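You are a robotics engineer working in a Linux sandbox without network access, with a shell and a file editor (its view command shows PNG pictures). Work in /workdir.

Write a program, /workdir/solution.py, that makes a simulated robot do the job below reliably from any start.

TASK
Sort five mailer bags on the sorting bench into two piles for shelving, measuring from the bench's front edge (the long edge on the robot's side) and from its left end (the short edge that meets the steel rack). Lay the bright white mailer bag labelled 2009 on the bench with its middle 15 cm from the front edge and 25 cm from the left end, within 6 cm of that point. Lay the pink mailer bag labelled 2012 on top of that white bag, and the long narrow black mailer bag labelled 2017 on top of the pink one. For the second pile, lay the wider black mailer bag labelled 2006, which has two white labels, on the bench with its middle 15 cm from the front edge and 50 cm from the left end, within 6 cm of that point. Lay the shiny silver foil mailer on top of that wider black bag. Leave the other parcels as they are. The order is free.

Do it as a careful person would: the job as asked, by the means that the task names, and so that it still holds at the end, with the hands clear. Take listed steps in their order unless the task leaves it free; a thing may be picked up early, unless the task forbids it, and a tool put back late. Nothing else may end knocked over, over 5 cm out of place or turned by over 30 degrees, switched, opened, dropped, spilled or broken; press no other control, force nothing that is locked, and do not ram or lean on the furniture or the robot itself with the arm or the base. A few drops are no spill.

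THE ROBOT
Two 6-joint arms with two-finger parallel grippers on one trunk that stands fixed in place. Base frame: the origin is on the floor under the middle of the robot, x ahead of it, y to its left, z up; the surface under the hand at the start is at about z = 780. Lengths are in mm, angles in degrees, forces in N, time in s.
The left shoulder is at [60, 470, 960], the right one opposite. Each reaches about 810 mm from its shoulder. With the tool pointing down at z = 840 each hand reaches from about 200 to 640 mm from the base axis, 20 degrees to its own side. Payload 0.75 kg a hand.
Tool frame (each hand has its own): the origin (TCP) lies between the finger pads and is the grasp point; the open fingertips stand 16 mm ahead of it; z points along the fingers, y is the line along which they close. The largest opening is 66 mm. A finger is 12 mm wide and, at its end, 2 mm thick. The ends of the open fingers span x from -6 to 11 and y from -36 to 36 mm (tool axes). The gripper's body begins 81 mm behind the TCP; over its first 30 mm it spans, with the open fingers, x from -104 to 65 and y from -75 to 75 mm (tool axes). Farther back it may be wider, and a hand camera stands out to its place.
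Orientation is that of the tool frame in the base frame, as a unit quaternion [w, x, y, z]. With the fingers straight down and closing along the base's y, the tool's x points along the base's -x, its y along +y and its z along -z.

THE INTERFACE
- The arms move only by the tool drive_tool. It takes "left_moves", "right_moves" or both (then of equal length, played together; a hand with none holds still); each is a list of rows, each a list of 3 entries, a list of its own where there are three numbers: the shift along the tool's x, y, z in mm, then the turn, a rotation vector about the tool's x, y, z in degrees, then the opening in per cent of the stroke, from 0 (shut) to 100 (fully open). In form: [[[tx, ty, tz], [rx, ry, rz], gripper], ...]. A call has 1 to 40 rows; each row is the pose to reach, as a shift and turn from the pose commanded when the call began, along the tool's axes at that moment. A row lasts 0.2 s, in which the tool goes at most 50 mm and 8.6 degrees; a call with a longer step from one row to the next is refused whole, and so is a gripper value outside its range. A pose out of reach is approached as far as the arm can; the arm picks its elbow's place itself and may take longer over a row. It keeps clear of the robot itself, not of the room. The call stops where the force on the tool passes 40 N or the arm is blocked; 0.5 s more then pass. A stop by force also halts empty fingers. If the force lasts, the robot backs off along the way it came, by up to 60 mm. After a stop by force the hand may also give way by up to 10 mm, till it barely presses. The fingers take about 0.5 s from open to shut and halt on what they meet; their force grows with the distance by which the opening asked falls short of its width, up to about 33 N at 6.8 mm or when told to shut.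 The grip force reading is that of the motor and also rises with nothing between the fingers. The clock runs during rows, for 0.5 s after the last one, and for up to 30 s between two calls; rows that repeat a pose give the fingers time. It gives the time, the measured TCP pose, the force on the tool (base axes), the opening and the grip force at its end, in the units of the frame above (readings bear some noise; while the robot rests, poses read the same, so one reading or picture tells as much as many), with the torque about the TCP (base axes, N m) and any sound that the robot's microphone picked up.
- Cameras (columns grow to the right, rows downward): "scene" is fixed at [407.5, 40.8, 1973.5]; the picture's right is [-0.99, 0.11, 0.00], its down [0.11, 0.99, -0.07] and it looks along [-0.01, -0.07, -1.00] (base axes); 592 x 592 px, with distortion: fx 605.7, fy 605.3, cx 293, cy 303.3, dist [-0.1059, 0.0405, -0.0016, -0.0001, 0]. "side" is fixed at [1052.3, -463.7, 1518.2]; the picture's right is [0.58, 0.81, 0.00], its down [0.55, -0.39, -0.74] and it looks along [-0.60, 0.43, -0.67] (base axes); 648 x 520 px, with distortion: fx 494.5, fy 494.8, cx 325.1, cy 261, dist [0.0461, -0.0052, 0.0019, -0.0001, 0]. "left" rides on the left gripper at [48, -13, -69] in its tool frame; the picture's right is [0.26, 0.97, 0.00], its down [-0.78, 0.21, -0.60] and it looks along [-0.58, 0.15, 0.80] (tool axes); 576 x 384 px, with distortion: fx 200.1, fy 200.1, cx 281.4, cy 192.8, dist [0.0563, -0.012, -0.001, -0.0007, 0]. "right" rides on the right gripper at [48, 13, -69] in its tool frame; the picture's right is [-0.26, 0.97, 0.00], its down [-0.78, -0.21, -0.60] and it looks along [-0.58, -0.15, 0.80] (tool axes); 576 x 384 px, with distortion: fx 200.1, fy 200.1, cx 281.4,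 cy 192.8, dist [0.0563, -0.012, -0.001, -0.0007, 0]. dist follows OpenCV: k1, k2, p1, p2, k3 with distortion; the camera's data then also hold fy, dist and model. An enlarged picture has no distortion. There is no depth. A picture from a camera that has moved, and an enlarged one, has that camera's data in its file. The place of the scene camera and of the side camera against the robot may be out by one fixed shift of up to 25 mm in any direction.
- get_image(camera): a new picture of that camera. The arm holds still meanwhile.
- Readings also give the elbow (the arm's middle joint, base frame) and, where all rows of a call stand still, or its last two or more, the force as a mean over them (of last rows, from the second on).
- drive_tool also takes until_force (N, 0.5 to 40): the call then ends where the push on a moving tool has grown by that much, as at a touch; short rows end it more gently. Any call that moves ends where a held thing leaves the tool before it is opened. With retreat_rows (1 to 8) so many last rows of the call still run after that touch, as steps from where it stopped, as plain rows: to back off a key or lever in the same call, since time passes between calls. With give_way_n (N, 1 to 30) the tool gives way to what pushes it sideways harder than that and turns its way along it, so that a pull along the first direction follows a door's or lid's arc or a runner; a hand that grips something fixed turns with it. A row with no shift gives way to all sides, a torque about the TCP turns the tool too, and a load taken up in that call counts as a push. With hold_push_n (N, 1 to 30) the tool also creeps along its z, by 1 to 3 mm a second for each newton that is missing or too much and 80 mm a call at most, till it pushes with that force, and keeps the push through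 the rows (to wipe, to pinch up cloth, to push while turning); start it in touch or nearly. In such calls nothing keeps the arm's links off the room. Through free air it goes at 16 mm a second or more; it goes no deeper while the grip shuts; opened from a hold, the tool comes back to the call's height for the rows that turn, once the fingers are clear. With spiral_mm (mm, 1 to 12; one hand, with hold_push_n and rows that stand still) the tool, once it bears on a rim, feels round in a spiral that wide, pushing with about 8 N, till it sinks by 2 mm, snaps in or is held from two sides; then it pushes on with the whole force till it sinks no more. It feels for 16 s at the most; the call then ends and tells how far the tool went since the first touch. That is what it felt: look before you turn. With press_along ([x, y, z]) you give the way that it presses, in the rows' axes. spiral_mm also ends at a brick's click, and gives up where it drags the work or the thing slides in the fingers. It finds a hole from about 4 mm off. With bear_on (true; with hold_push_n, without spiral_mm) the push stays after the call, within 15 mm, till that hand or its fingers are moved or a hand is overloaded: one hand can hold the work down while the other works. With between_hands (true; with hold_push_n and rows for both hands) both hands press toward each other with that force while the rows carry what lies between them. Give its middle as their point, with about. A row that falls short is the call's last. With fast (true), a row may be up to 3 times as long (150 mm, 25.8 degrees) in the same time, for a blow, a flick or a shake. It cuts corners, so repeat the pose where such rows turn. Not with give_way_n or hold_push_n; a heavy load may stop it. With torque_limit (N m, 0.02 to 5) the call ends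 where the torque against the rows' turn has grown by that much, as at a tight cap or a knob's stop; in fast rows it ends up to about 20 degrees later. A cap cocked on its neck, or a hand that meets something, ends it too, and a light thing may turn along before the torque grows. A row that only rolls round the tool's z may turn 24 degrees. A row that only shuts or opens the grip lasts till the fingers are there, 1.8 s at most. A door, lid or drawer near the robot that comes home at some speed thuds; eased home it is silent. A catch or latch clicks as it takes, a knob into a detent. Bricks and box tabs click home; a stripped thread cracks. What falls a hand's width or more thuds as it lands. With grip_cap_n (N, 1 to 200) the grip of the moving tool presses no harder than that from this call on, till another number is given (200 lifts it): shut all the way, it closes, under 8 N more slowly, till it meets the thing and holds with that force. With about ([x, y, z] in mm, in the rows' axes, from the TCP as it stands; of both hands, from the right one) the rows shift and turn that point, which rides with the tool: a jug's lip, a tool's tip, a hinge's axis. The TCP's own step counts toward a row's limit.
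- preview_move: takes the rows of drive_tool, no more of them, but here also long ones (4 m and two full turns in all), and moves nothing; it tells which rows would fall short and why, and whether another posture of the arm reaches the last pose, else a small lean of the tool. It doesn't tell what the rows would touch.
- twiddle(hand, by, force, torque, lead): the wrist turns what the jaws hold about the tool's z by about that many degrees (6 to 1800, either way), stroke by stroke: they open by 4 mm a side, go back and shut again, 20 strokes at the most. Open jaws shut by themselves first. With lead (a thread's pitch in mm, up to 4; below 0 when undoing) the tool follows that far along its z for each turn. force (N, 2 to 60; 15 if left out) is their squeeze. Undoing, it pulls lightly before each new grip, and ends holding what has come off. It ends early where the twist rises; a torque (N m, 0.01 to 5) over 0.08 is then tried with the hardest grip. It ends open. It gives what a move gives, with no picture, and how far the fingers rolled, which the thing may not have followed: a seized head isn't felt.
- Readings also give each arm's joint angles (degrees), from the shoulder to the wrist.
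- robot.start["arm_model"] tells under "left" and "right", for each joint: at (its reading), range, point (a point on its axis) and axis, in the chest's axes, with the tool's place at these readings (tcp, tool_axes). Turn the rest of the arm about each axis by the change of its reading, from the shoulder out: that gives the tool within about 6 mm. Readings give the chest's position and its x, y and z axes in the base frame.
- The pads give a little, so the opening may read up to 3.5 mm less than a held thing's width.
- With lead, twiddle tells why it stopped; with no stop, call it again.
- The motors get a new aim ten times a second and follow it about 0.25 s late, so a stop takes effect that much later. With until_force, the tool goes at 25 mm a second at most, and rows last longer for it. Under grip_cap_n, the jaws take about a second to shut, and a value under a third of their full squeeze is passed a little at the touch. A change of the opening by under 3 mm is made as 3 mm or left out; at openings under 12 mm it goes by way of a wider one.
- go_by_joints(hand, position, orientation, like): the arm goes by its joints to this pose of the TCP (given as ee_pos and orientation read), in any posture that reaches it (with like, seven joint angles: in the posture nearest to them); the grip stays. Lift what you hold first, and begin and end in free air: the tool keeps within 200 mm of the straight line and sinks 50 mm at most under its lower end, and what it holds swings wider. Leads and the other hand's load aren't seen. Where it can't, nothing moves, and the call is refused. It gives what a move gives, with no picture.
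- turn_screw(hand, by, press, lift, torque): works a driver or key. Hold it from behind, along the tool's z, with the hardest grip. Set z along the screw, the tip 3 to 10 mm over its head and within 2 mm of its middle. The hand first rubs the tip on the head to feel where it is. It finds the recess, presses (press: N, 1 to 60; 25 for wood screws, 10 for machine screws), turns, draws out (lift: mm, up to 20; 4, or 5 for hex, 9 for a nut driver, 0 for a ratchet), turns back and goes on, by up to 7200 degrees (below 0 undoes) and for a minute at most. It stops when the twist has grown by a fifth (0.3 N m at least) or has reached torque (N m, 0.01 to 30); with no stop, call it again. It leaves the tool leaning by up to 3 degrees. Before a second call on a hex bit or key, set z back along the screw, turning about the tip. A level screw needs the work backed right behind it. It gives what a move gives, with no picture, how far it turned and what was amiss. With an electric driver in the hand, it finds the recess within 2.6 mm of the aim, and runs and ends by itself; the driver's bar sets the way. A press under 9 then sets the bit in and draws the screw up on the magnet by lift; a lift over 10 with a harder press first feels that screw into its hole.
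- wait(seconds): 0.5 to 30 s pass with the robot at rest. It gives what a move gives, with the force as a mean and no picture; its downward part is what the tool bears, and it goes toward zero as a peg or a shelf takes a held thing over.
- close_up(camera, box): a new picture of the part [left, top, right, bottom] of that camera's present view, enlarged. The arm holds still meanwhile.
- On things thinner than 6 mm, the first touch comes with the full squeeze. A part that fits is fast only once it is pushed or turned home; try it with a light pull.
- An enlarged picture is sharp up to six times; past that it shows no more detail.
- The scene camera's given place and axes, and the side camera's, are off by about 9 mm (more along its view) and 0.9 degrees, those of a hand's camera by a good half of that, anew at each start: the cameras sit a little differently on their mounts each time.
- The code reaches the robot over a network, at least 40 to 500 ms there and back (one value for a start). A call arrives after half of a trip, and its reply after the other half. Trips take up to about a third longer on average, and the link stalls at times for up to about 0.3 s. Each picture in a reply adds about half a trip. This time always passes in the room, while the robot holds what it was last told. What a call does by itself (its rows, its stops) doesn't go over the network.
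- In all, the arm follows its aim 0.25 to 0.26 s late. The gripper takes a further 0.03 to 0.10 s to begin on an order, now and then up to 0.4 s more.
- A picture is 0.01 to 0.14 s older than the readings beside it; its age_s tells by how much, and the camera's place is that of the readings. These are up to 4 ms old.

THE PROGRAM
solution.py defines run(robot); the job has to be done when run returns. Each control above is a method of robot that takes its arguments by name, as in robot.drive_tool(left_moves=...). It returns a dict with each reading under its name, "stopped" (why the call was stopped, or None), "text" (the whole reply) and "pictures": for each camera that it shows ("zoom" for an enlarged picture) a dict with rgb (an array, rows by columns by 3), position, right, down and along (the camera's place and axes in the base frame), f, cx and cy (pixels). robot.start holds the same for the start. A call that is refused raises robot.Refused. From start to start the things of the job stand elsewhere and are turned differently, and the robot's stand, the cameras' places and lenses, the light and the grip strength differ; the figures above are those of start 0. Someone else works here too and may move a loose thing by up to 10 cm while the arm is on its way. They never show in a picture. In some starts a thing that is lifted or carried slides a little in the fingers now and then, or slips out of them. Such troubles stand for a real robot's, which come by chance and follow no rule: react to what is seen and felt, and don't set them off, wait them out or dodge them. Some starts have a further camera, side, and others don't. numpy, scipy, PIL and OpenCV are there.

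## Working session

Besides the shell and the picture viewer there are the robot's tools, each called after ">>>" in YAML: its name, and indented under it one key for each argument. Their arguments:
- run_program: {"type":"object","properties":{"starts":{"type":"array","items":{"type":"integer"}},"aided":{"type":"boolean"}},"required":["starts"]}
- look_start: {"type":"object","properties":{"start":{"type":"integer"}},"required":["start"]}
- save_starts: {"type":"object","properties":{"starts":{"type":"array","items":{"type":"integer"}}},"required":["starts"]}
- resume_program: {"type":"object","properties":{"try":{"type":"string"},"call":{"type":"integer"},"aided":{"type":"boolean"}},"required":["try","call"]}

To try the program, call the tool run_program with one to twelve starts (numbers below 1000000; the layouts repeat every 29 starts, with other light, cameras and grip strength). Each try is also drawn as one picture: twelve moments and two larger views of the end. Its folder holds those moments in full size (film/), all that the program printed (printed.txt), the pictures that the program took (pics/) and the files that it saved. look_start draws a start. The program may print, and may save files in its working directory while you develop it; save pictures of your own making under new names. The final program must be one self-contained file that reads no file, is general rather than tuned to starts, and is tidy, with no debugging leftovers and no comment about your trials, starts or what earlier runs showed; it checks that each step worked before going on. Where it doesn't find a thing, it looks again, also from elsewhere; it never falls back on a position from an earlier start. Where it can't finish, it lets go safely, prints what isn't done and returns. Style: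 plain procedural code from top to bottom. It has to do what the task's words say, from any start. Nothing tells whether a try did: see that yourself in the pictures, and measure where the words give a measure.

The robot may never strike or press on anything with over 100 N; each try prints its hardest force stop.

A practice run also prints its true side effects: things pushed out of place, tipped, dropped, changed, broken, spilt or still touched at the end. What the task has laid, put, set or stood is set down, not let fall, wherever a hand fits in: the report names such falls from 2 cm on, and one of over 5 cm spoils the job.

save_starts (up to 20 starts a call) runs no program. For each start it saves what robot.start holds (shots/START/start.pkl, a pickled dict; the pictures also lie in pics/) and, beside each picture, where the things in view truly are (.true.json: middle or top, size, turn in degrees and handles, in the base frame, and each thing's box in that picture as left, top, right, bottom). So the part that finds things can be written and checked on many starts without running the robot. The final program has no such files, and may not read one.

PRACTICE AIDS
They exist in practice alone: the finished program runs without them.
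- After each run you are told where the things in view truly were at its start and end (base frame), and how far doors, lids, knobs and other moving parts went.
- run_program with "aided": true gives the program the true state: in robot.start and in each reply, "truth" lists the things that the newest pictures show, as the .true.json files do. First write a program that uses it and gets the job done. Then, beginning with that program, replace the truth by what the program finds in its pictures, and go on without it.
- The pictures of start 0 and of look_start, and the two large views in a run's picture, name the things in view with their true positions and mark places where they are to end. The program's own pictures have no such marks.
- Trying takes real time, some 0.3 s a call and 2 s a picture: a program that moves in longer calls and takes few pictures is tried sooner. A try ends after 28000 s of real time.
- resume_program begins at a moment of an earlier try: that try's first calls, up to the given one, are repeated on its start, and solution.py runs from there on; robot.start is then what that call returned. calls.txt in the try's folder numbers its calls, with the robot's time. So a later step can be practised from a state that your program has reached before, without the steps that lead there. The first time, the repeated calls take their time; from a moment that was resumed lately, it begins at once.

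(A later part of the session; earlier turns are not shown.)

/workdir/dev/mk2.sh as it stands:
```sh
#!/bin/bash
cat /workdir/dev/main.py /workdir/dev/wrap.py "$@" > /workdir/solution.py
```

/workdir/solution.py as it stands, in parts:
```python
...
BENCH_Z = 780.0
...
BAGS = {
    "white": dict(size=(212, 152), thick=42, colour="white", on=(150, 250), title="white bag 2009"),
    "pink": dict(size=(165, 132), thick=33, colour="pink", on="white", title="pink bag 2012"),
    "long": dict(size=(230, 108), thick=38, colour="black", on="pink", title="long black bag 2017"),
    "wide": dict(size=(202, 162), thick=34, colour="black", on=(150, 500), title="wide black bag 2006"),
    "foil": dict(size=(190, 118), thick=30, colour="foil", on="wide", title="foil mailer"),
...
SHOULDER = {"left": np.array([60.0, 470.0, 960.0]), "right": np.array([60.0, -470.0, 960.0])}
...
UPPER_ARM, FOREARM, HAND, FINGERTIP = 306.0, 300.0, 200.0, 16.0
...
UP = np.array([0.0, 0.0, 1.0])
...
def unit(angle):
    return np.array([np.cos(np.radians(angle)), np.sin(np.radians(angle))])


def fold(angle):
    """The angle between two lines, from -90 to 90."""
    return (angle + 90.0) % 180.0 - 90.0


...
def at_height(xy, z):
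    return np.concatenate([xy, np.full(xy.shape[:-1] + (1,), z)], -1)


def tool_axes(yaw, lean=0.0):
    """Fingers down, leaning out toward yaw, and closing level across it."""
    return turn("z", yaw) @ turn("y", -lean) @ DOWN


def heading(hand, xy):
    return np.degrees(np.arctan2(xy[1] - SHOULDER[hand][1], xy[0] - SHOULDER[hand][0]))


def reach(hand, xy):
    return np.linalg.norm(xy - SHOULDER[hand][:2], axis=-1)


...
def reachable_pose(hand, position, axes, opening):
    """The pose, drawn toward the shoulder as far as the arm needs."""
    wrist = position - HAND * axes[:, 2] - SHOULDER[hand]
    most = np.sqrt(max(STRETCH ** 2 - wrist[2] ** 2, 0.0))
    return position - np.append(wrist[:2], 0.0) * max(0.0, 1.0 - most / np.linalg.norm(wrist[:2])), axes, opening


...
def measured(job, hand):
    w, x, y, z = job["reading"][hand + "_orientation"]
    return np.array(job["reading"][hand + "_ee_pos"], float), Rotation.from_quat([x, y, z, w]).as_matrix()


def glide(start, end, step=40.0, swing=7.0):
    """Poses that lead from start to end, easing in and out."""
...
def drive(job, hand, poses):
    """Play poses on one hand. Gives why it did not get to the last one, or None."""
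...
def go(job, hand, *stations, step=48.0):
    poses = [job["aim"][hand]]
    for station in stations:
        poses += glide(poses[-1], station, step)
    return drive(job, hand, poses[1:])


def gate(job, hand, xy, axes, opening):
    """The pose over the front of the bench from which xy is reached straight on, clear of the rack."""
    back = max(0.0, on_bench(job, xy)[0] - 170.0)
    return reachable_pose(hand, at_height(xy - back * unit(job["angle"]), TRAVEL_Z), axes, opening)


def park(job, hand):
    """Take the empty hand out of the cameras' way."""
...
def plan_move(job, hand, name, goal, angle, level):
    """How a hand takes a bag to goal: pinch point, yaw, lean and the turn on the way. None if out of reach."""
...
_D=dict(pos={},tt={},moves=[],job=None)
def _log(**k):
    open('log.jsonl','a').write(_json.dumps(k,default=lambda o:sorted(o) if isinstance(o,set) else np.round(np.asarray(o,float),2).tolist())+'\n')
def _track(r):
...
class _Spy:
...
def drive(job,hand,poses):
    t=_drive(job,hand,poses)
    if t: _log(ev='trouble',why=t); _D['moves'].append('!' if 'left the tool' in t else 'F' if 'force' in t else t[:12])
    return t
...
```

```bash
cd /workdir && cat runs/019_start5/printed.txt | head; python3 - <<'EOF'
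import json,numpy as np,re,glob
for d in sorted(glob.glob('/workdir/runs/01[6789]_*')):
    o=''; cur=None
    for l in open(d+'/log.jsonl'):
        e=json.loads(l)
        if e['ev']=='plan': cur=e['name']
        if e['ev']=='drive' and e['stop'] and 'left the tool' in e['stop'] and cur: o+=f" {cur[:2]}{e['p'][2]-780:.0f}>{e['bag']['centre'][2]-780:.0f}"
        if e['ev']=='rel' and e['tr']: o+=f" {e['k']}{e['name'][:2]}{e['a']['p'][2]-780:.0f}>{e['a']['bag'][2]-780:.0f}"
    if o: print(d[14:],o)
EOF
python3 - <<'EOF'
import json,numpy as np,glob
# long bag from the bench onto the pile: what goes with a slip
R=[]
for d in sorted(glob.glob('/workdir/runs/019_*')):
    for l in open(d+'/log.jsonl'):
        e=json.loads(l)
        if e['ev']=='rel' and e['name']=='long' and e['level']>0 and e['lv0']==0:
            s=e['steps'][-1]; print(d[18:],e['k'],f"at {e['before']['long'][0]:.0f},{e['before']['long'][1]:.0f} z{e['before']['long'][2]-780:.0f} cmd{s[0]:.0f} z{s[1]:.0f} F{s[2]:.0f} n{len(e['steps'])} op{e['a']['op']}",'SLIP '+e['tr'][15:18] if e['tr'] else '')
EOF
```

```text
.......R...!!! ..........
016_start101  wh99>17
016_start19  lo139>49 lo138>23 lo138>19 pi88>45 pi107>42 lo143>44 lo131>66 lo77>44 lo134>38
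016_start24  lo133>52 lo133>40 lo117>34 lo125>27 lo130>46
016_start8  lo137>29 lo98>51 lo136>50 lo150>58
017_start20  lo164>21
018_start14  1fo122>15
018_start19  13fo132>29 16fo143>28 25fo128>16
018_start2  13fo72>46
018_start24  0wi68>17 6wi81>15 24wi57>17
018_start4  21wi62>16
018_start5  18wi48>17
018_start8  21wi46>16
019_start0  10pi130>26 13lo117>30 14wi66>16
019_start1  6lo170>41 7lo117>26 11pi131>50 12lo174>17 13lo188>18
019_start19  5lo166>17 8lo172>71 9lo142>61 11pi112>27 12pi139>29 13lo179>23
019_start24  0wh53>19 5pi126>18
019_start3  1pi129>57 6lo38>18 7lo123>17 8pi30>21 16fo116>40 17fo115>33
019_start5  11lo41>19 12lo36>21 13lo170>19
019_start6  4lo165>58 6pi131>45 7pi136>41 8lo165>16 12pi112>31
019_start8  3lo170>31 4lo171>24 6lo169>18 7lo148>17
start0 5 at 397,-21 z18 cmd12 z19 F12 n2 op0.8 
start0 7 at 377,-49 z19 cmd12 z19 F11 n2 op8.9 
start0 12 at 368,324 z17 cmd17 z25 F10 n2 op3.5 
start1 5 at 408,-119 z17 cmd14 z28 F15 n1 op0.0 
start1 12 at 275,74 z18 cmd14 z28 F10 n2 op0.0 SLIP 13 
start1 13 at 285,99 z18 cmd15 z32 F7 n2 op0.0 SLIP 11 
start14 5 at 360,24 z17 cmd13 z21 F15 n2 op2.5 
start14 7 at 332,18 z17 cmd13 z20 F14 n2 op8.6 
start14 9 at 328,16 z18 cmd13 z20 F16 n2 op6.8 
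start14 11 at 336,-6 z17 cmd12 z20 F15 n2 op6.8 
start14 13 at 338,-12 z16 cmd12 z18 F15 n2 op6.8 
start19 5 at 419,-55 z18 cmd16 z23 F13 n1 op0.0 SLIP 11 
start19 8 at 366,-24 z17 cmd12 z22 F7 n2 op0.0 SLIP 25 
start19 13 at 376,-40 z18 cmd12 z30 F12 n2 op0.0 SLIP 15 
start2 3 at 366,32 z18 cmd14 z21 F14 n2 op1.4 
start2 7 at 340,5 z17 cmd12 z18 F14 n2 op6.2 
start21 3 at 416,-53 z17 cmd11 z20 F13 n2 op1.7 
start21 5 at 360,334 z17 cmd17 z19 F9 n2 op7.3 
start21 9 at 382,-52 z16 cmd11 z18 F14 n2 op1.9 
start21 11 at 374,321 z16 cmd17 z20 F11 n2 op8.0 
start21 13 at 366,319 z16 cmd17 z19 F12 n2 op7.1 
start24 3 at 366,7 z17 cmd12 z19 F12 n2 op1.6 
start24 9 at 339,8 z17 cmd12 z22 F8 n2 op6.5 
start3 5 at 409,-32 z18 cmd16 z25 F14 n1 op1.8 
start4 5 at 389,6 z16 cmd17 z25 F14 n1 op0.7 
start4 7 at 371,-55 z18 cmd17 z22 F12 n1 op0.7 
start4 9 at 380,-47 z17 cmd17 z19 F12 n1 op5.9 
start4 11 at 377,-53 z18 cmd16 z20 F13 n1 op8.9 
start5 3 at 412,-30 z18 cmd16 z23 F12 n1 op1.6 
start5 5 at 383,-28 z19 cmd12 z18 F13 n2 op6.7 
start5 7 at 379,-22 z17 cmd12 z19 F13 n2 op8.7 
start5 12 at 379,-5 z17 cmd12 z38 F9 n2 op0.0 SLIP 1 (
start5 13 at 363,-7 z17 cmd12 z33 F12 n2 op0.0 SLIP 9 (
start6 3 at 355,-59 z19 cmd17 z20 F12 n1 op5.5 
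start6 8 at 364,325 z17 cmd17 z27 F14 n2 op0.0 SLIP 9 (
start6 9 at 318,320 z16 cmd17 z24 F12 n2 op1.4 
start6 13 at 377,333 z17 cmd17 z30 F8 n2 op1.6 
start8 3 at 407,-31 z18 cmd17 z24 F14 n1 op0.0 SLIP 12 
start8 5 at 332,14 z24 cmd13 z29 F10 n2 op6.4 
start8 7 at 348,-17 z18 cmd12 z38 F11 n2 op0.0 SLIP 8 (
start8 11 at 341,-9 z17 cmd12 z30 F11 n2 op1.9 
start8 13 at 383,-39 z18 cmd12 z25 F7 n2 op2.2 
```

```bash
cd /workdir && cat > dev/exp3.py <<'EOF'

# ======== grip over time / flutter release ========
def _tb(n): return np.array(_D['pos'][n],float)
def _cycle(job,hand,name,goal,angle,level,k,hold,extra,rng):
    R=job['robot']; _D['cur']=name
    for n in BAGS: job['bags'][n]['at']=_tb(n)[:2]
    b=job['bags'][name]; b['level']=0.; before=_tb(name); noise=rng.normal(0,7,2); b['at']=b['at']+noise
    if hold: goal,angle,level=b['at']-10*unit(heading(hand,b['at'])),b['angle'],0.
    move=plan_move(job,hand,name,goal,angle,level)
    if not move: return 'N'
    axes,pinch,end_axes=move['axes'],move['pinch'],move['end_axes']
    if hold: end_axes=axes; move['place']=pinch; move['spin']=0.
    tips=BENCH_Z-FINGERTIP*axes[2,2]
    go(job,hand,reachable_pose(hand,at_height(pinch,tips+130),axes,100))
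    z=tips+np.interp(reach(hand,pinch),(330,560),(6,1))-extra
    go(job,hand,(at_height(pinch,z),axes,100),step=25.)
    st=lambda: dict(t=job['reading']['time'],bag=_tb(name),p=job['reading'][hand+'_ee_pos'],F=job['reading'][hand+'_contact_force'],op=job['reading'][hand+'_opening'],g=job['reading'][hand+'_grip_force'])
    S=[st()]
    pressed=job['aim'][hand][0]; carry=tips+(level+56 if level else 60 if hold else 22)
    al=lambda xy,f: reachable_pose(hand,at_height(xy,carry+np.interp(reach(hand,xy),(360,690),(15,45))),f,0)
    lifted,arrived=al(pinch,axes),al(move['place'],end_axes)
    lowered=(at_height(move['place'],tips+level+6),end_axes,0)
    shut=[(pressed+0.3*(r%2)*UP,axes,0) for r in range(3)]
    down=glide(arrived,lowered,30.)+[lowered,(lowered[0]+9*UP,end_axes,0),(lowered[0]+18*UP,end_axes,0)]
    if hold:
        tr=drive(job,hand,shut); S.append(st())
        tr=tr or drive(job,hand,glide(shut[-1],lifted)); S.append(st())
        for _ in range(3):
            if not tr: tr=drive(job,hand,[(lifted[0]+3*(r%2)*UP,axes,0) for r in (1,2)]); S.append(st())
        if not tr: tr=drive(job,hand,down)
    else:
        tr=drive(job,hand,shut+glide(shut[-1],lifted)+glide(lifted,arrived)+down)
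        if not tr: b['angle']+=move['spin']
    T=[st()]
    p,ax,_=job['aim'][hand]; d=0.5*UP-0.5*ax[:,2]
    P=lambda r,o: reachable_pose(hand,p+r*d,ax,o)
    drive(job,hand,[(p,ax,60)]); T.append(st())
    go(job,hand,P(29,60),step=25.); T.append(st())
    drive(job,hand,[P(29,100)]); T.append(st())
    go(job,hand,P(49,100),step=25.); T.append(st())
    drive(job,hand,[P(49,45),P(49,100)]); T.append(st())
    go(job,hand,P(80,100),step=25.); T.append(st())
    ride=not tr and T[-1]['bag'][2]-T[1]['bag'][2]>10
    if ride: drive(job,hand,[P(80,45),P(80,100)]); T.append(st())
    b['level']=level
    _log(ev='rel',k=k,name=name,level=level,hold=hold,extra=extra,noise=noise,lean=move['lean'],rel=fold(move['yaw']-b['angle']),tr=tr,S=S,T=T,goal=goal,ride=bool(ride),hand=hand,before=before)
    return 'R' if ride else '!' if tr else '.'
def run(robot):
    _track(robot.start); R=_Spy(robot)
    DIM={'white':83,'pink':103,'long':0,'wide':87,'foil':0}
    job=dict(robot=R,reading=robot.start,aim={},shift=np.zeros(3),order=list(BAGS),set_down=set(),tries=dict.fromkeys(BAGS,0),bags={})
    for h in SHOULDER: job['aim'][h]=(*measured(job,h),100)
    for h in SHOULDER: park(job,h)
    R.get_image(camera='scene')
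    job['corner']=c0=_D['c0']; job['angle']=0.
    for n in BAGS:
        t=_D['tt'][n]; job['bags'][n]=dict(at=_tb(n)[:2],angle=fold(t['yaw']+DIM[n]),level=0.)
    rng=np.random.default_rng(int(abs(_tb('white')[0]*7+_tb('foil')[0]*13+robot.start['left_ee_pos'][0]*10)))
    out=''; cnt=[0]
    def do(hand,name,goal=None,angle=0.,level=0.,extra=0.):
        nonlocal out
        out+=_cycle(job,hand,name,goal,angle,level,cnt[0],goal is None,extra,rng); cnt[0]+=1
    ang=lambda n:job['bags'][n]['angle']
    T1,T2=c0+[150,-250],c0+[150,-500]
    go(job,'left',gate(job,'left',_tb('white')[:2],tool_axes(-10.),100))
    do('left','white',T1,90.,0.)
    x=rng.choice([0.,12.])
    for _ in range(3): do('left','pink',extra=x)
    do('left','pink',_tb('white')[:2],ang('white'),42.,x); park(job,'left'); out+=' '
    go(job,'right',gate(job,'right',_tb('long')[:2],tool_axes(30.),100))
    do('right','long',c0+[175,-405],ang('long'),0.); park(job,'right')
    go(job,'left',gate(job,'left',T1,tool_axes(-40.),100))
    x=rng.choice([0.,12.])
    for _ in range(4): do('left','long',extra=x)
    do('left','long',_tb('pink')[:2],ang('pink'),75.,x)
    park(job,'left'); out+=' '
    go(job,'right',gate(job,'right',T2,tool_axes(30.),100))
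    x=rng.choice([0.,12.])
    for _ in range(3): do('right','wide',extra=x)
    do('right','wide',T2,90.,0.,x)
    for _ in range(3): do('right','foil',extra=x)
    do('right','foil',_tb('wide')[:2],ang('wide'),34.,x)
    park(job,'right')
    print(out)
EOF
dev/mk2.sh dev/exp3.py; python3 -m py_compile solution.py
```

```text
(no output)
```

>>> run_program:
  starts: [0,3,4,5,6,8,14,19,20,21,24,26]
  aided: true

```text
start 0: the program ran to its end; ended at 392 s after 244 calls; force stops 0; side effects: mailer was dropped, not set down; mailer bag was let fall 11 cm into its place; picture: runs/020_start0/film.png
truly, at the start (base frame, mm): mailer bag middle [625.0, 263.0, 807.0], turned 90.0 degrees; sorting bench front top [365.0, -450.0, 780.0], turned -90.0 degrees; mailer bag middle [618.0, 68.0, 800.0], turned -90.0 degrees; mailer bag middle [665.0, -131.0, 805.0], turned -179.0 degrees; mailer bag middle [379.0, -301.0, 803.0], turned 0.0 degrees; foil mailer middle [599.0, -306.0, 799.0], turned -10.0 degrees; parcel box middle [740.0, 680.0, 1179.0], turned -92.0 degrees
truly, at the end (base frame, mm): mailer bag middle [356.0, 171.0, 798.0]; sorting bench front top [365.0, -450.0, 780.0], turned -90.0 degrees; mailer bag middle [352.0, 166.0, 840.0]; mailer bag middle [377.0, 33.0, 797.0]; mailer bag middle [396.0, -112.0, 796.0]; foil mailer middle [400.0, -103.0, 830.0]; parcel box middle [610.0, -615.0, 810.0], turned -94.0 degrees; parcel box middle [600.0, -475.0, 815.0], turned -84.0 degrees
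truly, parts that move: flat kitchen scale tare button slides from 0 (shut) to 2 (open) mm: -0 at the start, -0 to -0 on the way, -0 at the end
.!!.. .....! ........

start 3: the program ran to its end; ended at 436 s after 241 calls; force stops 0; side effects: none; picture: runs/020_start3/film.png
truly, at the start (base frame, mm): mailer bag middle [622.0, 278.0, 807.0], turned -90.0 degrees; sorting bench front top [365.0, -450.0, 780.0], turned -90.0 degrees; mailer bag middle [633.0, 82.0, 800.0], turned 99.0 degrees; mailer bag middle [616.0, -124.0, 805.0], turned 0.0 degrees; mailer bag middle [379.0, -301.0, 803.0], turned 0.0 degrees; foil mailer middle [602.0, -302.0, 799.0], turned 174.0 degrees; parcel box middle [600.0, -475.0, 815.0], turned -84.0 degrees; parcel box middle [740.0, 680.0, 1179.0], turned -92.0 degrees
truly, at the end (base frame, mm): mailer bag middle [381.0, 169.0, 796.0]; sorting bench front top [365.0, -450.0, 780.0], turned -90.0 degrees; mailer bag middle [390.0, 156.0, 835.0]; mailer bag middle [391.0, 166.0, 868.0]; mailer bag middle [387.0, -114.0, 795.0]; foil mailer middle [411.0, -111.0, 828.0]; parcel box middle [610.0, -615.0, 810.0], turned -94.0 degrees; parcel box middle [600.0, -475.0, 815.0], turned -84.0 degrees
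truly, parts that move: flat kitchen scale tare button slides from 0 (shut) to 2 (open) mm: -0 at the start, -0 to -0 on the way, -0 at the end
.!.!. ...... !!......

start 4: the program ran to its end; ended at 422 s after 250 calls; force stops 0; side effects: none; picture: runs/020_start4/film.png
truly, at the start (base frame, mm): mailer bag middle [622.0, 278.0, 807.0], turned -90.0 degrees; sorting bench front top [365.0, -450.0, 780.0], turned -90.0 degrees; mailer bag middle [610.0, 75.0, 800.0], turned -90.0 degrees; mailer bag middle [616.0, -124.0, 805.0], turned 0.0 degrees; mailer bag middle [411.0, -315.0, 803.0], turned 180.0 degrees; foil mailer middle [629.0, -270.0, 799.0], turned 177.0 degrees; parcel box middle [600.0, -475.0, 815.0], turned -84.0 degrees; parcel box middle [740.0, 680.0, 1179.0], turned -92.0 degrees
truly, at the end (base frame, mm): mailer bag middle [405.0, 147.0, 797.0]; sorting bench front top [365.0, -450.0, 780.0], turned -90.0 degrees; mailer bag middle [429.0, 117.0, 829.0]; mailer bag middle [425.0, 104.0, 861.0]; mailer bag middle [402.0, -109.0, 797.0]; foil mailer middle [596.0, -293.0, 796.0]; parcel box middle [610.0, -615.0, 810.0], turned -94.0 degrees; parcel box middle [600.0, -475.0, 815.0], turned -84.0 degrees
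truly, parts that move: flat kitchen scale tare button slides from 0 (shut) to 2 (open) mm: -0 at the start, -0 to -0 on the way, -0 at the end
..... ...... ..!....!

start 5: the program ran to its end; ended at 428 s after 246 calls; force stops 0; side effects: none; picture: runs/020_start5/film.png
truly, at the start (base frame, mm): mailer bag middle [620.0, 258.0, 807.0], turned -85.0 degrees; sorting bench front top [365.0, -450.0, 780.0], turned -90.0 degrees; mailer bag middle [613.0, 42.0, 800.0], turned 0.0 degrees; mailer bag middle [616.0, -124.0, 805.0], turned 0.0 degrees; mailer bag middle [370.0, -307.0, 803.0], turned 89.0 degrees; foil mailer middle [601.0, -290.0, 799.0], turned 0.0 degrees; parcel box middle [740.0, 680.0, 1179.0], turned -92.0 degrees
truly, at the end (base frame, mm): mailer bag middle [389.0, 154.0, 797.0]; sorting bench front top [365.0, -450.0, 780.0], turned -90.0 degrees; mailer bag middle [390.0, 155.0, 835.0]; mailer bag middle [378.0, 155.0, 869.0]; mailer bag middle [393.0, -82.0, 794.0]; foil mailer middle [402.0, -86.0, 830.0]; parcel box middle [610.0, -615.0, 810.0], turned -94.0 degrees; parcel box middle [600.0, -475.0, 815.0], turned -84.0 degrees
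truly, parts that move: flat kitchen scale tare button slides from 0 (shut) to 2 (open) mm: -0 at the start, -0 to -0 on the way, -0 at the end
.!!.. ...... ........

start 6: the program ran to its end; ended at 406 s after 245 calls; force stops 0; side effects: none; picture: runs/020_start6/film.png
truly, at the start (base frame, mm): mailer bag middle [598.0, 289.0, 807.0], turned 103.0 degrees; sorting bench front top [365.0, -450.0, 780.0], turned -90.0 degrees; mailer bag middle [631.0, 55.0, 800.0], turned 1.0 degrees; mailer bag middle [677.0, -136.0, 805.0], turned -180.0 degrees; mailer bag middle [379.0, -301.0, 803.0], turned 0.0 degrees; foil mailer middle [623.0, -304.0, 799.0], turned 178.0 degrees; parcel box middle [740.0, 680.0, 1179.0], turned -92.0 degrees
truly, at the end (base frame, mm): mailer bag middle [414.0, 134.0, 796.0]; sorting bench front top [365.0, -450.0, 780.0], turned -90.0 degrees; mailer bag middle [430.0, 143.0, 833.0]; mailer bag middle [425.0, 133.0, 866.0]; mailer bag middle [380.0, -88.0, 796.0]; foil mailer middle [417.0, -126.0, 820.0]; parcel box middle [610.0, -615.0, 810.0], turned -94.0 degrees; parcel box middle [600.0, -475.0, 815.0], turned -84.0 degrees
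truly, parts that move: flat kitchen scale tare button slides from 0 (shut) to 2 (open) mm: -0 at the start, -0 to -0 on the way, -0 at the end
.!!.. ...... ........

start 8: the program ran to its end; ended at 426 s after 242 calls; force stops 3, the hardest at 40 N; side effects: mailer is still touched; mailer was dropped, not set down; mailer bag was let fall 8 cm into its place; picture: runs/020_start8/film.png
truly, at the start (base frame, mm): mailer bag middle [592.0, 309.0, 807.0], turned 99.0 degrees; sorting bench front top [365.0, -450.0, 780.0], turned -90.0 degrees; mailer bag middle [631.0, 58.0, 800.0], turned -87.0 degrees; mailer bag middle [643.0, -129.0, 805.0], turned -164.0 degrees; mailer bag middle [391.0, -300.0, 803.0], turned -178.0 degrees; foil mailer middle [601.0, -290.0, 799.0], turned 0.0 degrees; parcel box middle [600.0, -475.0, 815.0], turned -84.0 degrees; parcel box middle [740.0, 680.0, 1179.0], turned -92.0 degrees
truly, at the end (base frame, mm): mailer bag middle [383.0, 148.0, 796.0]; sorting bench front top [365.0, -450.0, 780.0], turned -90.0 degrees; mailer bag middle [371.0, 139.0, 840.0]; mailer bag middle [296.0, 16.0, 796.0]; mailer bag middle [382.0, -95.0, 804.0]; foil mailer middle [429.0, -84.0, 825.0]; parcel box middle [610.0, -615.0, 810.0], turned -94.0 degrees; parcel box middle [600.0, -475.0, 815.0], turned -84.0 degrees
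truly, parts that move: flat kitchen scale tare button slides from 0 (shut) to 2 (open) mm: -0 at the start, -0 to -0 on the way, -0 at the end
.!... .!..!! !.......

start 14: the program ran to its end; ended at 427 s after 253 calls; force stops 0; side effects: none; picture: runs/020_start14/film.png
truly, at the start (base frame, mm): mailer bag middle [553.0, 329.0, 807.0], turned -81.0 degrees; sorting bench front top [315.0, -400.0, 780.0], turned -90.0 degrees; mailer bag middle [577.0, 117.0, 800.0], turned 83.0 degrees; mailer bag middle [552.0, -59.0, 805.0], turned 6.0 degrees; mailer bag middle [329.0, -251.0, 803.0], turned 0.0 degrees; foil mailer middle [551.0, -240.0, 799.0], turned 0.0 degrees; parcel box middle [550.0, -425.0, 815.0], turned -84.0 degrees
truly, at the end (base frame, mm): mailer bag middle [338.0, 221.0, 796.0]; sorting bench front top [315.0, -400.0, 780.0], turned -90.0 degrees; mailer bag middle [350.0, 202.0, 833.0]; mailer bag middle [342.0, 190.0, 868.0]; mailer bag middle [323.0, -51.0, 795.0]; foil mailer middle [326.0, -50.0, 831.0]; parcel box middle [560.0, -565.0, 810.0], turned -94.0 degrees; parcel box middle [550.0, -425.0, 815.0], turned -84.0 degrees
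..... ...... ........

start 19: the program ran to its end; ended at 480 s after 247 calls; force stops 0; side effects: mailer bag was let fall 3 cm into its place; picture: runs/020_start19/film.png
truly, at the start (base frame, mm): mailer bag middle [618.0, 323.0, 807.0], turned -86.0 degrees; sorting bench front top [365.0, -450.0, 780.0], turned -90.0 degrees; mailer bag middle [630.0, 105.0, 800.0], turned -13.0 degrees; mailer bag middle [650.0, -108.0, 805.0], turned 176.0 degrees; mailer bag middle [379.0, -301.0, 803.0], turned 0.0 degrees; foil mailer middle [601.0, -290.0, 799.0], turned 0.0 degrees; parcel box middle [740.0, 680.0, 1179.0], turned -92.0 degrees
truly, at the end (base frame, mm): mailer bag middle [371.0, 148.0, 795.0]; sorting bench front top [365.0, -450.0, 780.0], turned -90.0 degrees; mailer bag middle [362.0, 149.0, 838.0]; mailer bag middle [361.0, 133.0, 875.0]; mailer bag middle [389.0, -97.0, 795.0]; foil mailer middle [403.0, -104.0, 831.0]; parcel box middle [610.0, -615.0, 810.0], turned -94.0 degrees; parcel box middle [600.0, -475.0, 815.0], turned -84.0 degrees
truly, parts that move: flat kitchen scale tare button slides from 0 (shut) to 2 (open) mm: -0 at the start, -0 to -0 on the way, -0 at the end
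..... .!!.!! ........

start 20: the program ran to its end; ended at 522 s after 253 calls; force stops 0; side effects: mailer bag was let fall 2 cm into its place; picture: runs/020_start20/film.png
truly, at the start (base frame, mm): mailer bag middle [641.0, 321.0, 807.0], turned -88.0 degrees; sorting bench front top [365.0, -450.0, 780.0], turned -90.0 degrees; mailer bag middle [603.0, 109.0, 800.0], turned -2.0 degrees; mailer bag middle [631.0, -99.0, 805.0], turned -179.0 degrees; mailer bag middle [363.0, -274.0, 803.0], turned 178.0 degrees; foil mailer middle [630.0, -274.0, 799.0], turned 1.0 degrees; parcel box middle [740.0, 680.0, 1179.0], turned -92.0 degrees
truly, at the end (base frame, mm): mailer bag middle [380.0, 130.0, 798.0]; sorting bench front top [365.0, -450.0, 780.0], turned -90.0 degrees; mailer bag middle [312.0, 188.0, 813.0]; mailer bag middle [377.0, 142.0, 853.0]; mailer bag middle [389.0, -93.0, 795.0]; foil mailer middle [384.0, -89.0, 830.0]; parcel box middle [610.0, -615.0, 810.0], turned -94.0 degrees; parcel box middle [600.0, -475.0, 815.0], turned -84.0 degrees
..... ...... ........

start 21: the program ran to its end; ended at 393 s after 249 calls; force stops 0; side effects: mailer bag was let fall 3 cm into its place; picture: runs/020_start21/film.png
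truly, at the start (base frame, mm): mailer bag middle [617.0, 304.0, 807.0], turned -84.0 degrees; sorting bench front top [365.0, -450.0, 780.0], turned -90.0 degrees; mailer bag middle [618.0, 68.0, 800.0], turned -90.0 degrees; mailer bag middle [615.0, -139.0, 805.0], turned -177.0 degrees; mailer bag middle [363.0, -258.0, 803.0], turned -95.0 degrees; foil mailer middle [628.0, -294.0, 799.0], turned -170.0 degrees
truly, at the end (base frame, mm): mailer bag middle [403.0, 148.0, 796.0]; sorting bench front top [365.0, -450.0, 780.0], turned -90.0 degrees; mailer bag middle [572.0, 76.0, 795.0]; mailer bag middle [567.0, 73.0, 826.0]; mailer bag middle [381.0, -112.0, 797.0]; foil mailer middle [401.0, -104.0, 832.0]; parcel box middle [610.0, -615.0, 810.0], turned -94.0 degrees; parcel box middle [600.0, -475.0, 815.0], turned -84.0 degrees
truly, parts that move: flat kitchen scale tare button slides from 0 (shut) to 2 (open) mm: -0 at the start, -0 to -0 on the way, -0 at the end
.!..! ...... ........

start 24: the program ran to its end; ended at 460 s after 246 calls; force stops 0; side effects: none; picture: runs/020_start24/film.png
truly, at the start (base frame, mm): mailer bag middle [576.0, 367.0, 807.0], turned 81.0 degrees; sorting bench front top [315.0, -400.0, 780.0], turned -90.0 degrees; mailer bag middle [568.0, 118.0, 800.0], turned -90.0 degrees; mailer bag middle [592.0, -67.0, 805.0], turned 174.0 degrees; mailer bag middle [331.0, -198.0, 803.0], turned -7.0 degrees; foil mailer middle [585.0, -222.0, 799.0], turned -175.0 degrees; parcel box middle [550.0, -425.0, 815.0], turned -84.0 degrees
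truly, at the end (base frame, mm): mailer bag middle [338.0, 210.0, 796.0]; sorting bench front top [315.0, -400.0, 780.0], turned -90.0 degrees; mailer bag middle [335.0, 209.0, 835.0]; mailer bag middle [319.0, 229.0, 863.0]; mailer bag middle [346.0, -49.0, 796.0]; foil mailer middle [365.0, -55.0, 831.0]; parcel box middle [560.0, -565.0, 810.0], turned -94.0 degrees; parcel box middle [550.0, -425.0, 815.0], turned -84.0 degrees
truly, parts that move: flat kitchen scale tare button slides from 0 (shut) to 2 (open) mm: -0 at the start, -0 to -0 on the way, -0 at the end
..... ...... !!!.....

start 26: the program ran to its end; ended at 462 s after 245 calls; force stops 1, the hardest at 40 N; side effects: none; picture: runs/020_start26/film.png
truly, at the start (base frame, mm): mailer bag middle [603.0, 294.0, 807.0], turned -99.0 degrees; sorting bench front top [365.0, -450.0, 780.0], turned -90.0 degrees; mailer bag middle [618.0, 68.0, 800.0], turned -90.0 degrees; mailer bag middle [616.0, -124.0, 805.0], turned 0.0 degrees; mailer bag middle [368.0, -298.0, 803.0], turned -173.0 degrees; foil mailer middle [634.0, -272.0, 799.0], turned -175.0 degrees
truly, at the end (base frame, mm): mailer bag middle [384.0, 137.0, 796.0]; sorting bench front top [365.0, -450.0, 780.0], turned -90.0 degrees; mailer bag middle [470.0, 112.0, 818.0]; mailer bag middle [479.0, 132.0, 846.0]; mailer bag middle [386.0, -85.0, 795.0]; foil mailer middle [402.0, -69.0, 830.0]; parcel box middle [610.0, -615.0, 810.0], turned -94.0 degrees; parcel box middle [600.0, -475.0, 815.0], turned -84.0 degrees
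truly, parts that move: flat kitchen scale tare button slides from 0 (shut) to 2 (open) mm: -0 at the start, -0 to -0 on the way, -0 at the end
.!.!. ...... !.......
```

```bash
cd /workdir && python3 - <<'EOF'
import json,numpy as np,glob,collections
E=[]
for d in sorted(glob.glob('/workdir/runs/020_*')):
    for l in open(d+'/log.jsonl'):
        e=json.loads(l)
        if e['ev']=='rel': e['d']=d[23:]; E.append(e)
ok=[e for e in E if not e['tr']]
print('releases',len(ok),'rides',sum(e['ride'] for e in ok))
up=np.array([[t['p'][2]-e['T'][1]['p'][2] for t in e['T'][:7]] for e in ok]); print('real rise',np.median(up,0),np.percentile(up,5,0),np.percentile(up,95,0))
for e in ok:
    z=[t['bag'][2]-e['T'][-1]['bag'][2] for t in e['T']]
    if max(z)>13: print(' lifted',e['d'],e['name'],e['level'],np.round(z))
for n in ('white','pink','long','wide','foil'):
  for pile in (0,1):
    L=[e for e in ok if e['name']==n and (e['level']>0)==pile]
    if L:
        D=np.array([[np.linalg.norm(np.array(t['bag'][:2])-e['T'][0]['bag'][:2]) for t in e['T'][1:7]] for e in L]); print(n,pile,len(L),'drag med',np.median(D,0).round(),'p90',np.percentile(D,90,0).round())
for n in ('pink','long'):
    print(n)
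    last=None
    for e in E:
        if e['name']==n and e['hand']=='left':
            S=e['S']
            if e['d']!=last: print(f"\n {e['d']:>2s} x{e['extra']:<2.0f} ln{e['lean']:<2d}",end=''); last=e['d']
            print(f" | z{S[0]['p'][2]-780:.0f} F{S[0]['F'][2]:.0f} "+'/'.join(f"{s['op']:.0f}" for s in S[1:4])+f" e{e['T'][0]['op']:.0f}"+(('!' if 'left the' in e['tr'] else 'F')+str(len(S)) if e['tr'] else ''),end='')
    print()
EOF
```

```text
releases 198 rides 0
real rise [-0.4   0.   13.   14.6  32.   35.2  62.65] [-2.43  0.    3.07  4.41 19.17 21.75 50.17] [ 0.315  0.    24.215 25.645 44.    45.475 74.805]
 lifted 19 pink 0.0 [ 2.  2.  3.  1. 17.  1.  0.]
 lifted 20 pink 0.0 [ 2.  2.  2.  1. 17.  1.  0.]
 lifted 20 long 75.0 [17.  2.  2.  1.  0.  0.  0.]
 lifted 21 long 0.0 [ 5.  2.  4.  1. 17.  0.  0.]
 lifted 21 long 75.0 [27.  1.  0.  0.  0.  0.  0.]
 lifted 21 foil 0.0 [ 4.  3.  4.  4. 17.  1.  0.]
 lifted 26 pink 42.0 [12. 11. 18.  1.  0.  0.  0.]
 lifted 26 long 75.0 [21.  9.  7.  1.  0.  0.  0.]
 lifted 26 wide 0.0 [ 7.  7. 28. 29.  1.  0.  0.]
 lifted 6 foil 0.0 [ 2.  1.  3.  4. 24.  0.  0.]
white 0 12 drag med [5. 7. 7. 7. 7. 7.] p90 [12. 20. 19. 20. 21. 21.]
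pink 0 24 drag med [4. 8. 8. 9. 9. 9.] p90 [ 8. 16. 17. 18. 17. 17.]
pink 1 11 drag med [5. 5. 5. 5. 5. 5.] p90 [12. 14. 16. 16. 16. 16.]
long 0 55 drag med [5. 8. 9. 9. 9. 9.] p90 [10. 11. 14. 15. 15. 17.]
long 1 9 drag med [6. 4. 8. 8. 8. 8.] p90 [11. 10. 12. 12. 12. 12.]
wide 0 40 drag med [4. 5. 6. 6. 6. 6.] p90 [11. 16. 19. 19. 18. 18.]
foil 0 36 drag med [3. 7. 7. 7. 8. 8.] p90 [10. 12. 15. 15. 16. 16.]
foil 1 11 drag med [3. 5. 7. 7. 7. 7.] p90 [ 9.  9. 11. 11. 11. 11.]
pink

  0 x12 ln33 | z22 F19 6/3 e3F3 | z39 F5 0/0 e0!3 | z26 F10 7/5/5 e2 | z23 F10  e7
 14 x0  ln15 | z24 F12 7/4/4 e2 | z22 F11 8/8/7 e7 | z22 F10 8/8/7 e1 | z21 F12  e2
 19 x12 ln30 | z19 F16 7/6/6 e2 | z18 F15 8/7/7 e5 | z17 F16 8/7/6 e6 | z17 F14  e2
 20 x12 ln21 | z23 F19 8/7/7 e6 | z20 F17 8/7/7 e6 | z19 F18 8/7/6 e3 | z18 F17  e7
 21 x12 ln33 | z18 F15 7/7 e7F3 | z38 F4 1/1/1 e1 | z38 F4 2/1/1 e0 | z37 F3  e0!1
 24 x0  ln12 | z25 F13 7/3/3 e2 | z23 F11 6/5/5 e2 | z21 F12 7/6/6 e6 | z20 F9  e8
 26 x0  ln33 | z28 F13 7/6 e6F3 | z54 F4 0/0/0 e0 | z52 F4 2/0/1 e0!6 | z33 F8  e1
  3 x0  ln33 | z26 F14 7/4 e4F3 | z50 F5 2/2/1 e1 | z50 F3 8/0 e0!3 | z34 F8  e7
  4 x0  ln24 | z26 F11 4/3/3 e3 | z22 F11 7/6/6 e6 | z21 F10 6/6/6 e6 | z21 F13  e7
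  5 x12 ln33 | z24 F18 6/5 e5F3 | z45 F6 2/2/0 e0!4 | z28 F11 8/7/7 e7 | z24 F10  e7
  6 x0  ln30 | z19 F11 7/7 e7F3 | z51 F4 1/0 e0!3 | z30 F8 7/6/6 e6 | z29 F5  e2
  8 x0  ln33 | z24 F13 8/7 e7F3 | z59 F6 2/2/2 e1 | z27 F11 9/8/8 e8 | z25 F12  e4
long

  0 x0  ln6  | z23 F12 8/8/8 e6 | z20 F11 9/9/9 e9 | z22 F12 7/7/7 e7 | z17 F7 6/8/8 e6 | z22 F10  e0!1
 14 x0  ln0  | z25 F12 7/2/2 e0 | z22 F12 8/8/7 e7 | z22 F10 10/10/9 e9 | z22 F10 8/9/9 e8 | z22 F11  e8
 19 x0  ln9  | z24 F13 8/3/2 e0!5 | z29 F6 6/6/2 e0!6 | z32 F6 6/1/1 e1 | z33 F9 2/0 e0!3 | z31 F8  e0!1
 20 x12 ln6  | z21 F17 14/13/12 e2 | z20 F18 10/9/9 e9 | z18 F18 9/8/8 e8 | z20 F18 8/7/7 e6 | z19 F17  e5
 21 x12 ln9  | z20 F17 9/9/7 e7 | z20 F18 8/7/6 e2 | z19 F20 8/7/7 e6 | z19 F21 8/7/8 e7 | z18 F18  e6
 24 x12 ln0  | z17 F17 8/7/4 e3 | z16 F14 8/8/8 e8 | z17 F19 8/7/7 e6 | z17 F16 7/6/7 e7 | z18 F18  e8
 26 x12 ln12 | z21 F20 8/6/6 e1 | z20 F18 7/7/6 e1 | z20 F18 12/10/10 e2 | z20 F18 8/7/7 e8 | z21 F18  e9
  3 x0  ln9  | z25 F12 10/10/10 e10 | z22 F12 8/7/8 e8 | z20 F12 8/4/4 e5 | z20 F10 7/7/7 e6 | z22 F12  e6
  4 x0  ln6  | z26 F14 7/7/6 e6 | z24 F13 7/7/7 e7 | z22 F11 6/7/7 e6 | z22 F10 5/5/4 e0 | z24 F13  e8
  5 x0  ln12 | z24 F12 5/2/2 e2 | z21 F11 9/9/8 e1 | z22 F11 7/7/6 e6 | z22 F13 9/9/8 e5 | z22 F12  e4
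  6 x12 ln15 | z19 F14 8/7/7 e8 | z20 F15 8/8/7 e7 | z19 F17 5/4/4 e1 | z18 F19 6/5/5 e4 | z19 F19  e6
  8 x0  ln3  | z24 F12 10/7/6 e2F5 | z30 F7 7/4/2 e1 | z33 F7 6/1/2 e2 | z36 F8 4/2/1 e1F6 | z33 F8  e0!1
```

```bash
cd /workdir && python3 - <<'EOF'
import json,numpy as np,glob
R=lambda v:','.join(f'{x:.0f}' for x in v)
for d in sorted(glob.glob('/workdir/runs/020_*')):
    prev=None
    for l in open(d+'/log.jsonl'):
        e=json.loads(l)
        if e['ev']=='drive':
            if e['stop'] and 'force' in e['stop']: print(d[18:],e['n'],e['h'],'rows',e['rows'],'g',e['g'],'from',R(prev['p']),'to',R(e['p']),'F',R(e['F']),'j',R(e['j']),e['bag'] and R(e['bag']['centre']),e['stop'][:30])
            prev=e
        if e['ev']=='trouble' and 'fell' in e['why']: print(d[18:],'fell short',prev['n'],prev['h'],prev['rows'],prev['g'],R(prev['p']),R(prev['F']))
E=[json.loads(l) for d in sorted(glob.glob('/workdir/runs/020_*')) for l in open(d+'/log.jsonl')]
for n in ('wide','foil'):
    for x in (0,12):
        L=[e for e in E if e['ev']=='rel' and e['name']==n and e['extra']==x]
        print(n,x,' '.join(f"z{e['S'][0]['p'][2]-780:.0f}F{e['S'][0]['F'][2]:.0f}:"+(f"{e['S'][2]['op']:.0f}" if len(e['S'])>2 else '-')+('!' if e['tr'] else '') for e in L))
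EOF
```

```text
start0 fell short 19 left 4 0.0 608,71,852 1,-2,-8
start21 fell short 19 left 4 0.0 608,75,853 -2,0,-8
start26 fell short 19 left 4 0.0 604,68,852 -0,-1,-10
start26 147 right rows 7 g 100.0 from 366,-300,915 to 366,-301,831 F 1,2,-7 j 29,15,0,118,-0,48,-60 367,-298,795 stopped in row 7 (right hand):
start3 fell short 19 left 4 0.0 615,94,853 -0,-0,-8
start5 fell short 19 left 4 0.0 593,56,850 1,0,-9
start6 fell short 19 left 4 0.0 596,77,853 -1,2,-9
start8 fell short 19 left 4 0.0 604,70,849 -1,1,-10
start8 fell short 27 left 7 100.0 620,60,839 5,-5,6
start8 83 left rows 2 g 0.0 from 400,13,854 to 401,11,857 F 12,-16,1 j 54,55,0,40,-3,87,61 403,9,823 stopped in row 1 (left hand): 
start8 124 left rows 2 g 0.0 from 376,-4,872 to 376,-4,874 F 8,-12,2 j 56,53,0,40,-0,88,70 368,-5,830 stopped in row 2 (left hand): 
start8 144 right rows 7 g 100.0 from 400,-309,916 to 403,-308,832 F 4,2,-5 j 25,18,0,112,-0,50,-60 390,-300,795 stopped in row 7 (right hand):
wide 0 z30F15:6 z25F15:7 z25F15:3 z25F12:- z27F15:6 z26F15:6 z25F12:5 z25F13:- z27F15:7 z26F14:6 z26F12:7 z25F12:- z27F16:2 z26F14:2 z27F14:6 z26F14:- z28F15:7 z27F13:6 z25F14:2! z29F8:- z26F15:3 z25F12:3 z24F13:8 z24F13:- z52F-5:0! z32F13:7 z30F10:7 z33F11:-
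wide 12 z20F27:6 z19F27:4 z19F26:6 z20F27:- z21F25:1! z22F16:0! z22F16:1! z22F17:- z51F-7:0! z24F22:6 z22F17:6 z23F20:- z21F26:0! z21F17:2! z22F19:2 z23F20:- z20F28:2 z21F20:1 z19F27:5 z19F36:-
foil 0 z25F11:4 z22F10:5 z22F11:7 z22F11:- z25F13:6 z22F12:8 z20F10:9 z24F12:- z24F12:7 z22F12:6 z23F11:8 z20F10:- z26F12:2 z23F11:7 z21F11:8 z21F11:- z32F10:2 z29F9:4 z28F7:2 z26F6:-! z23F13:6 z21F12:7 z20F10:7 z22F10:- z30F9:6 z26F8:2 z26F8:9 z28F6:-
foil 12 z20F20:7 z20F19:7 z20F21:7 z20F20:- z23F14:5 z22F14:7 z21F13:6 z21F12:- z24F15:3 z22F12:8 z22F14:7 z21F14:- z23F14:1 z21F13:6 z20F12:5 z21F12:- z19F20:5 z19F18:7 z19F18:8 z18F19:-
```

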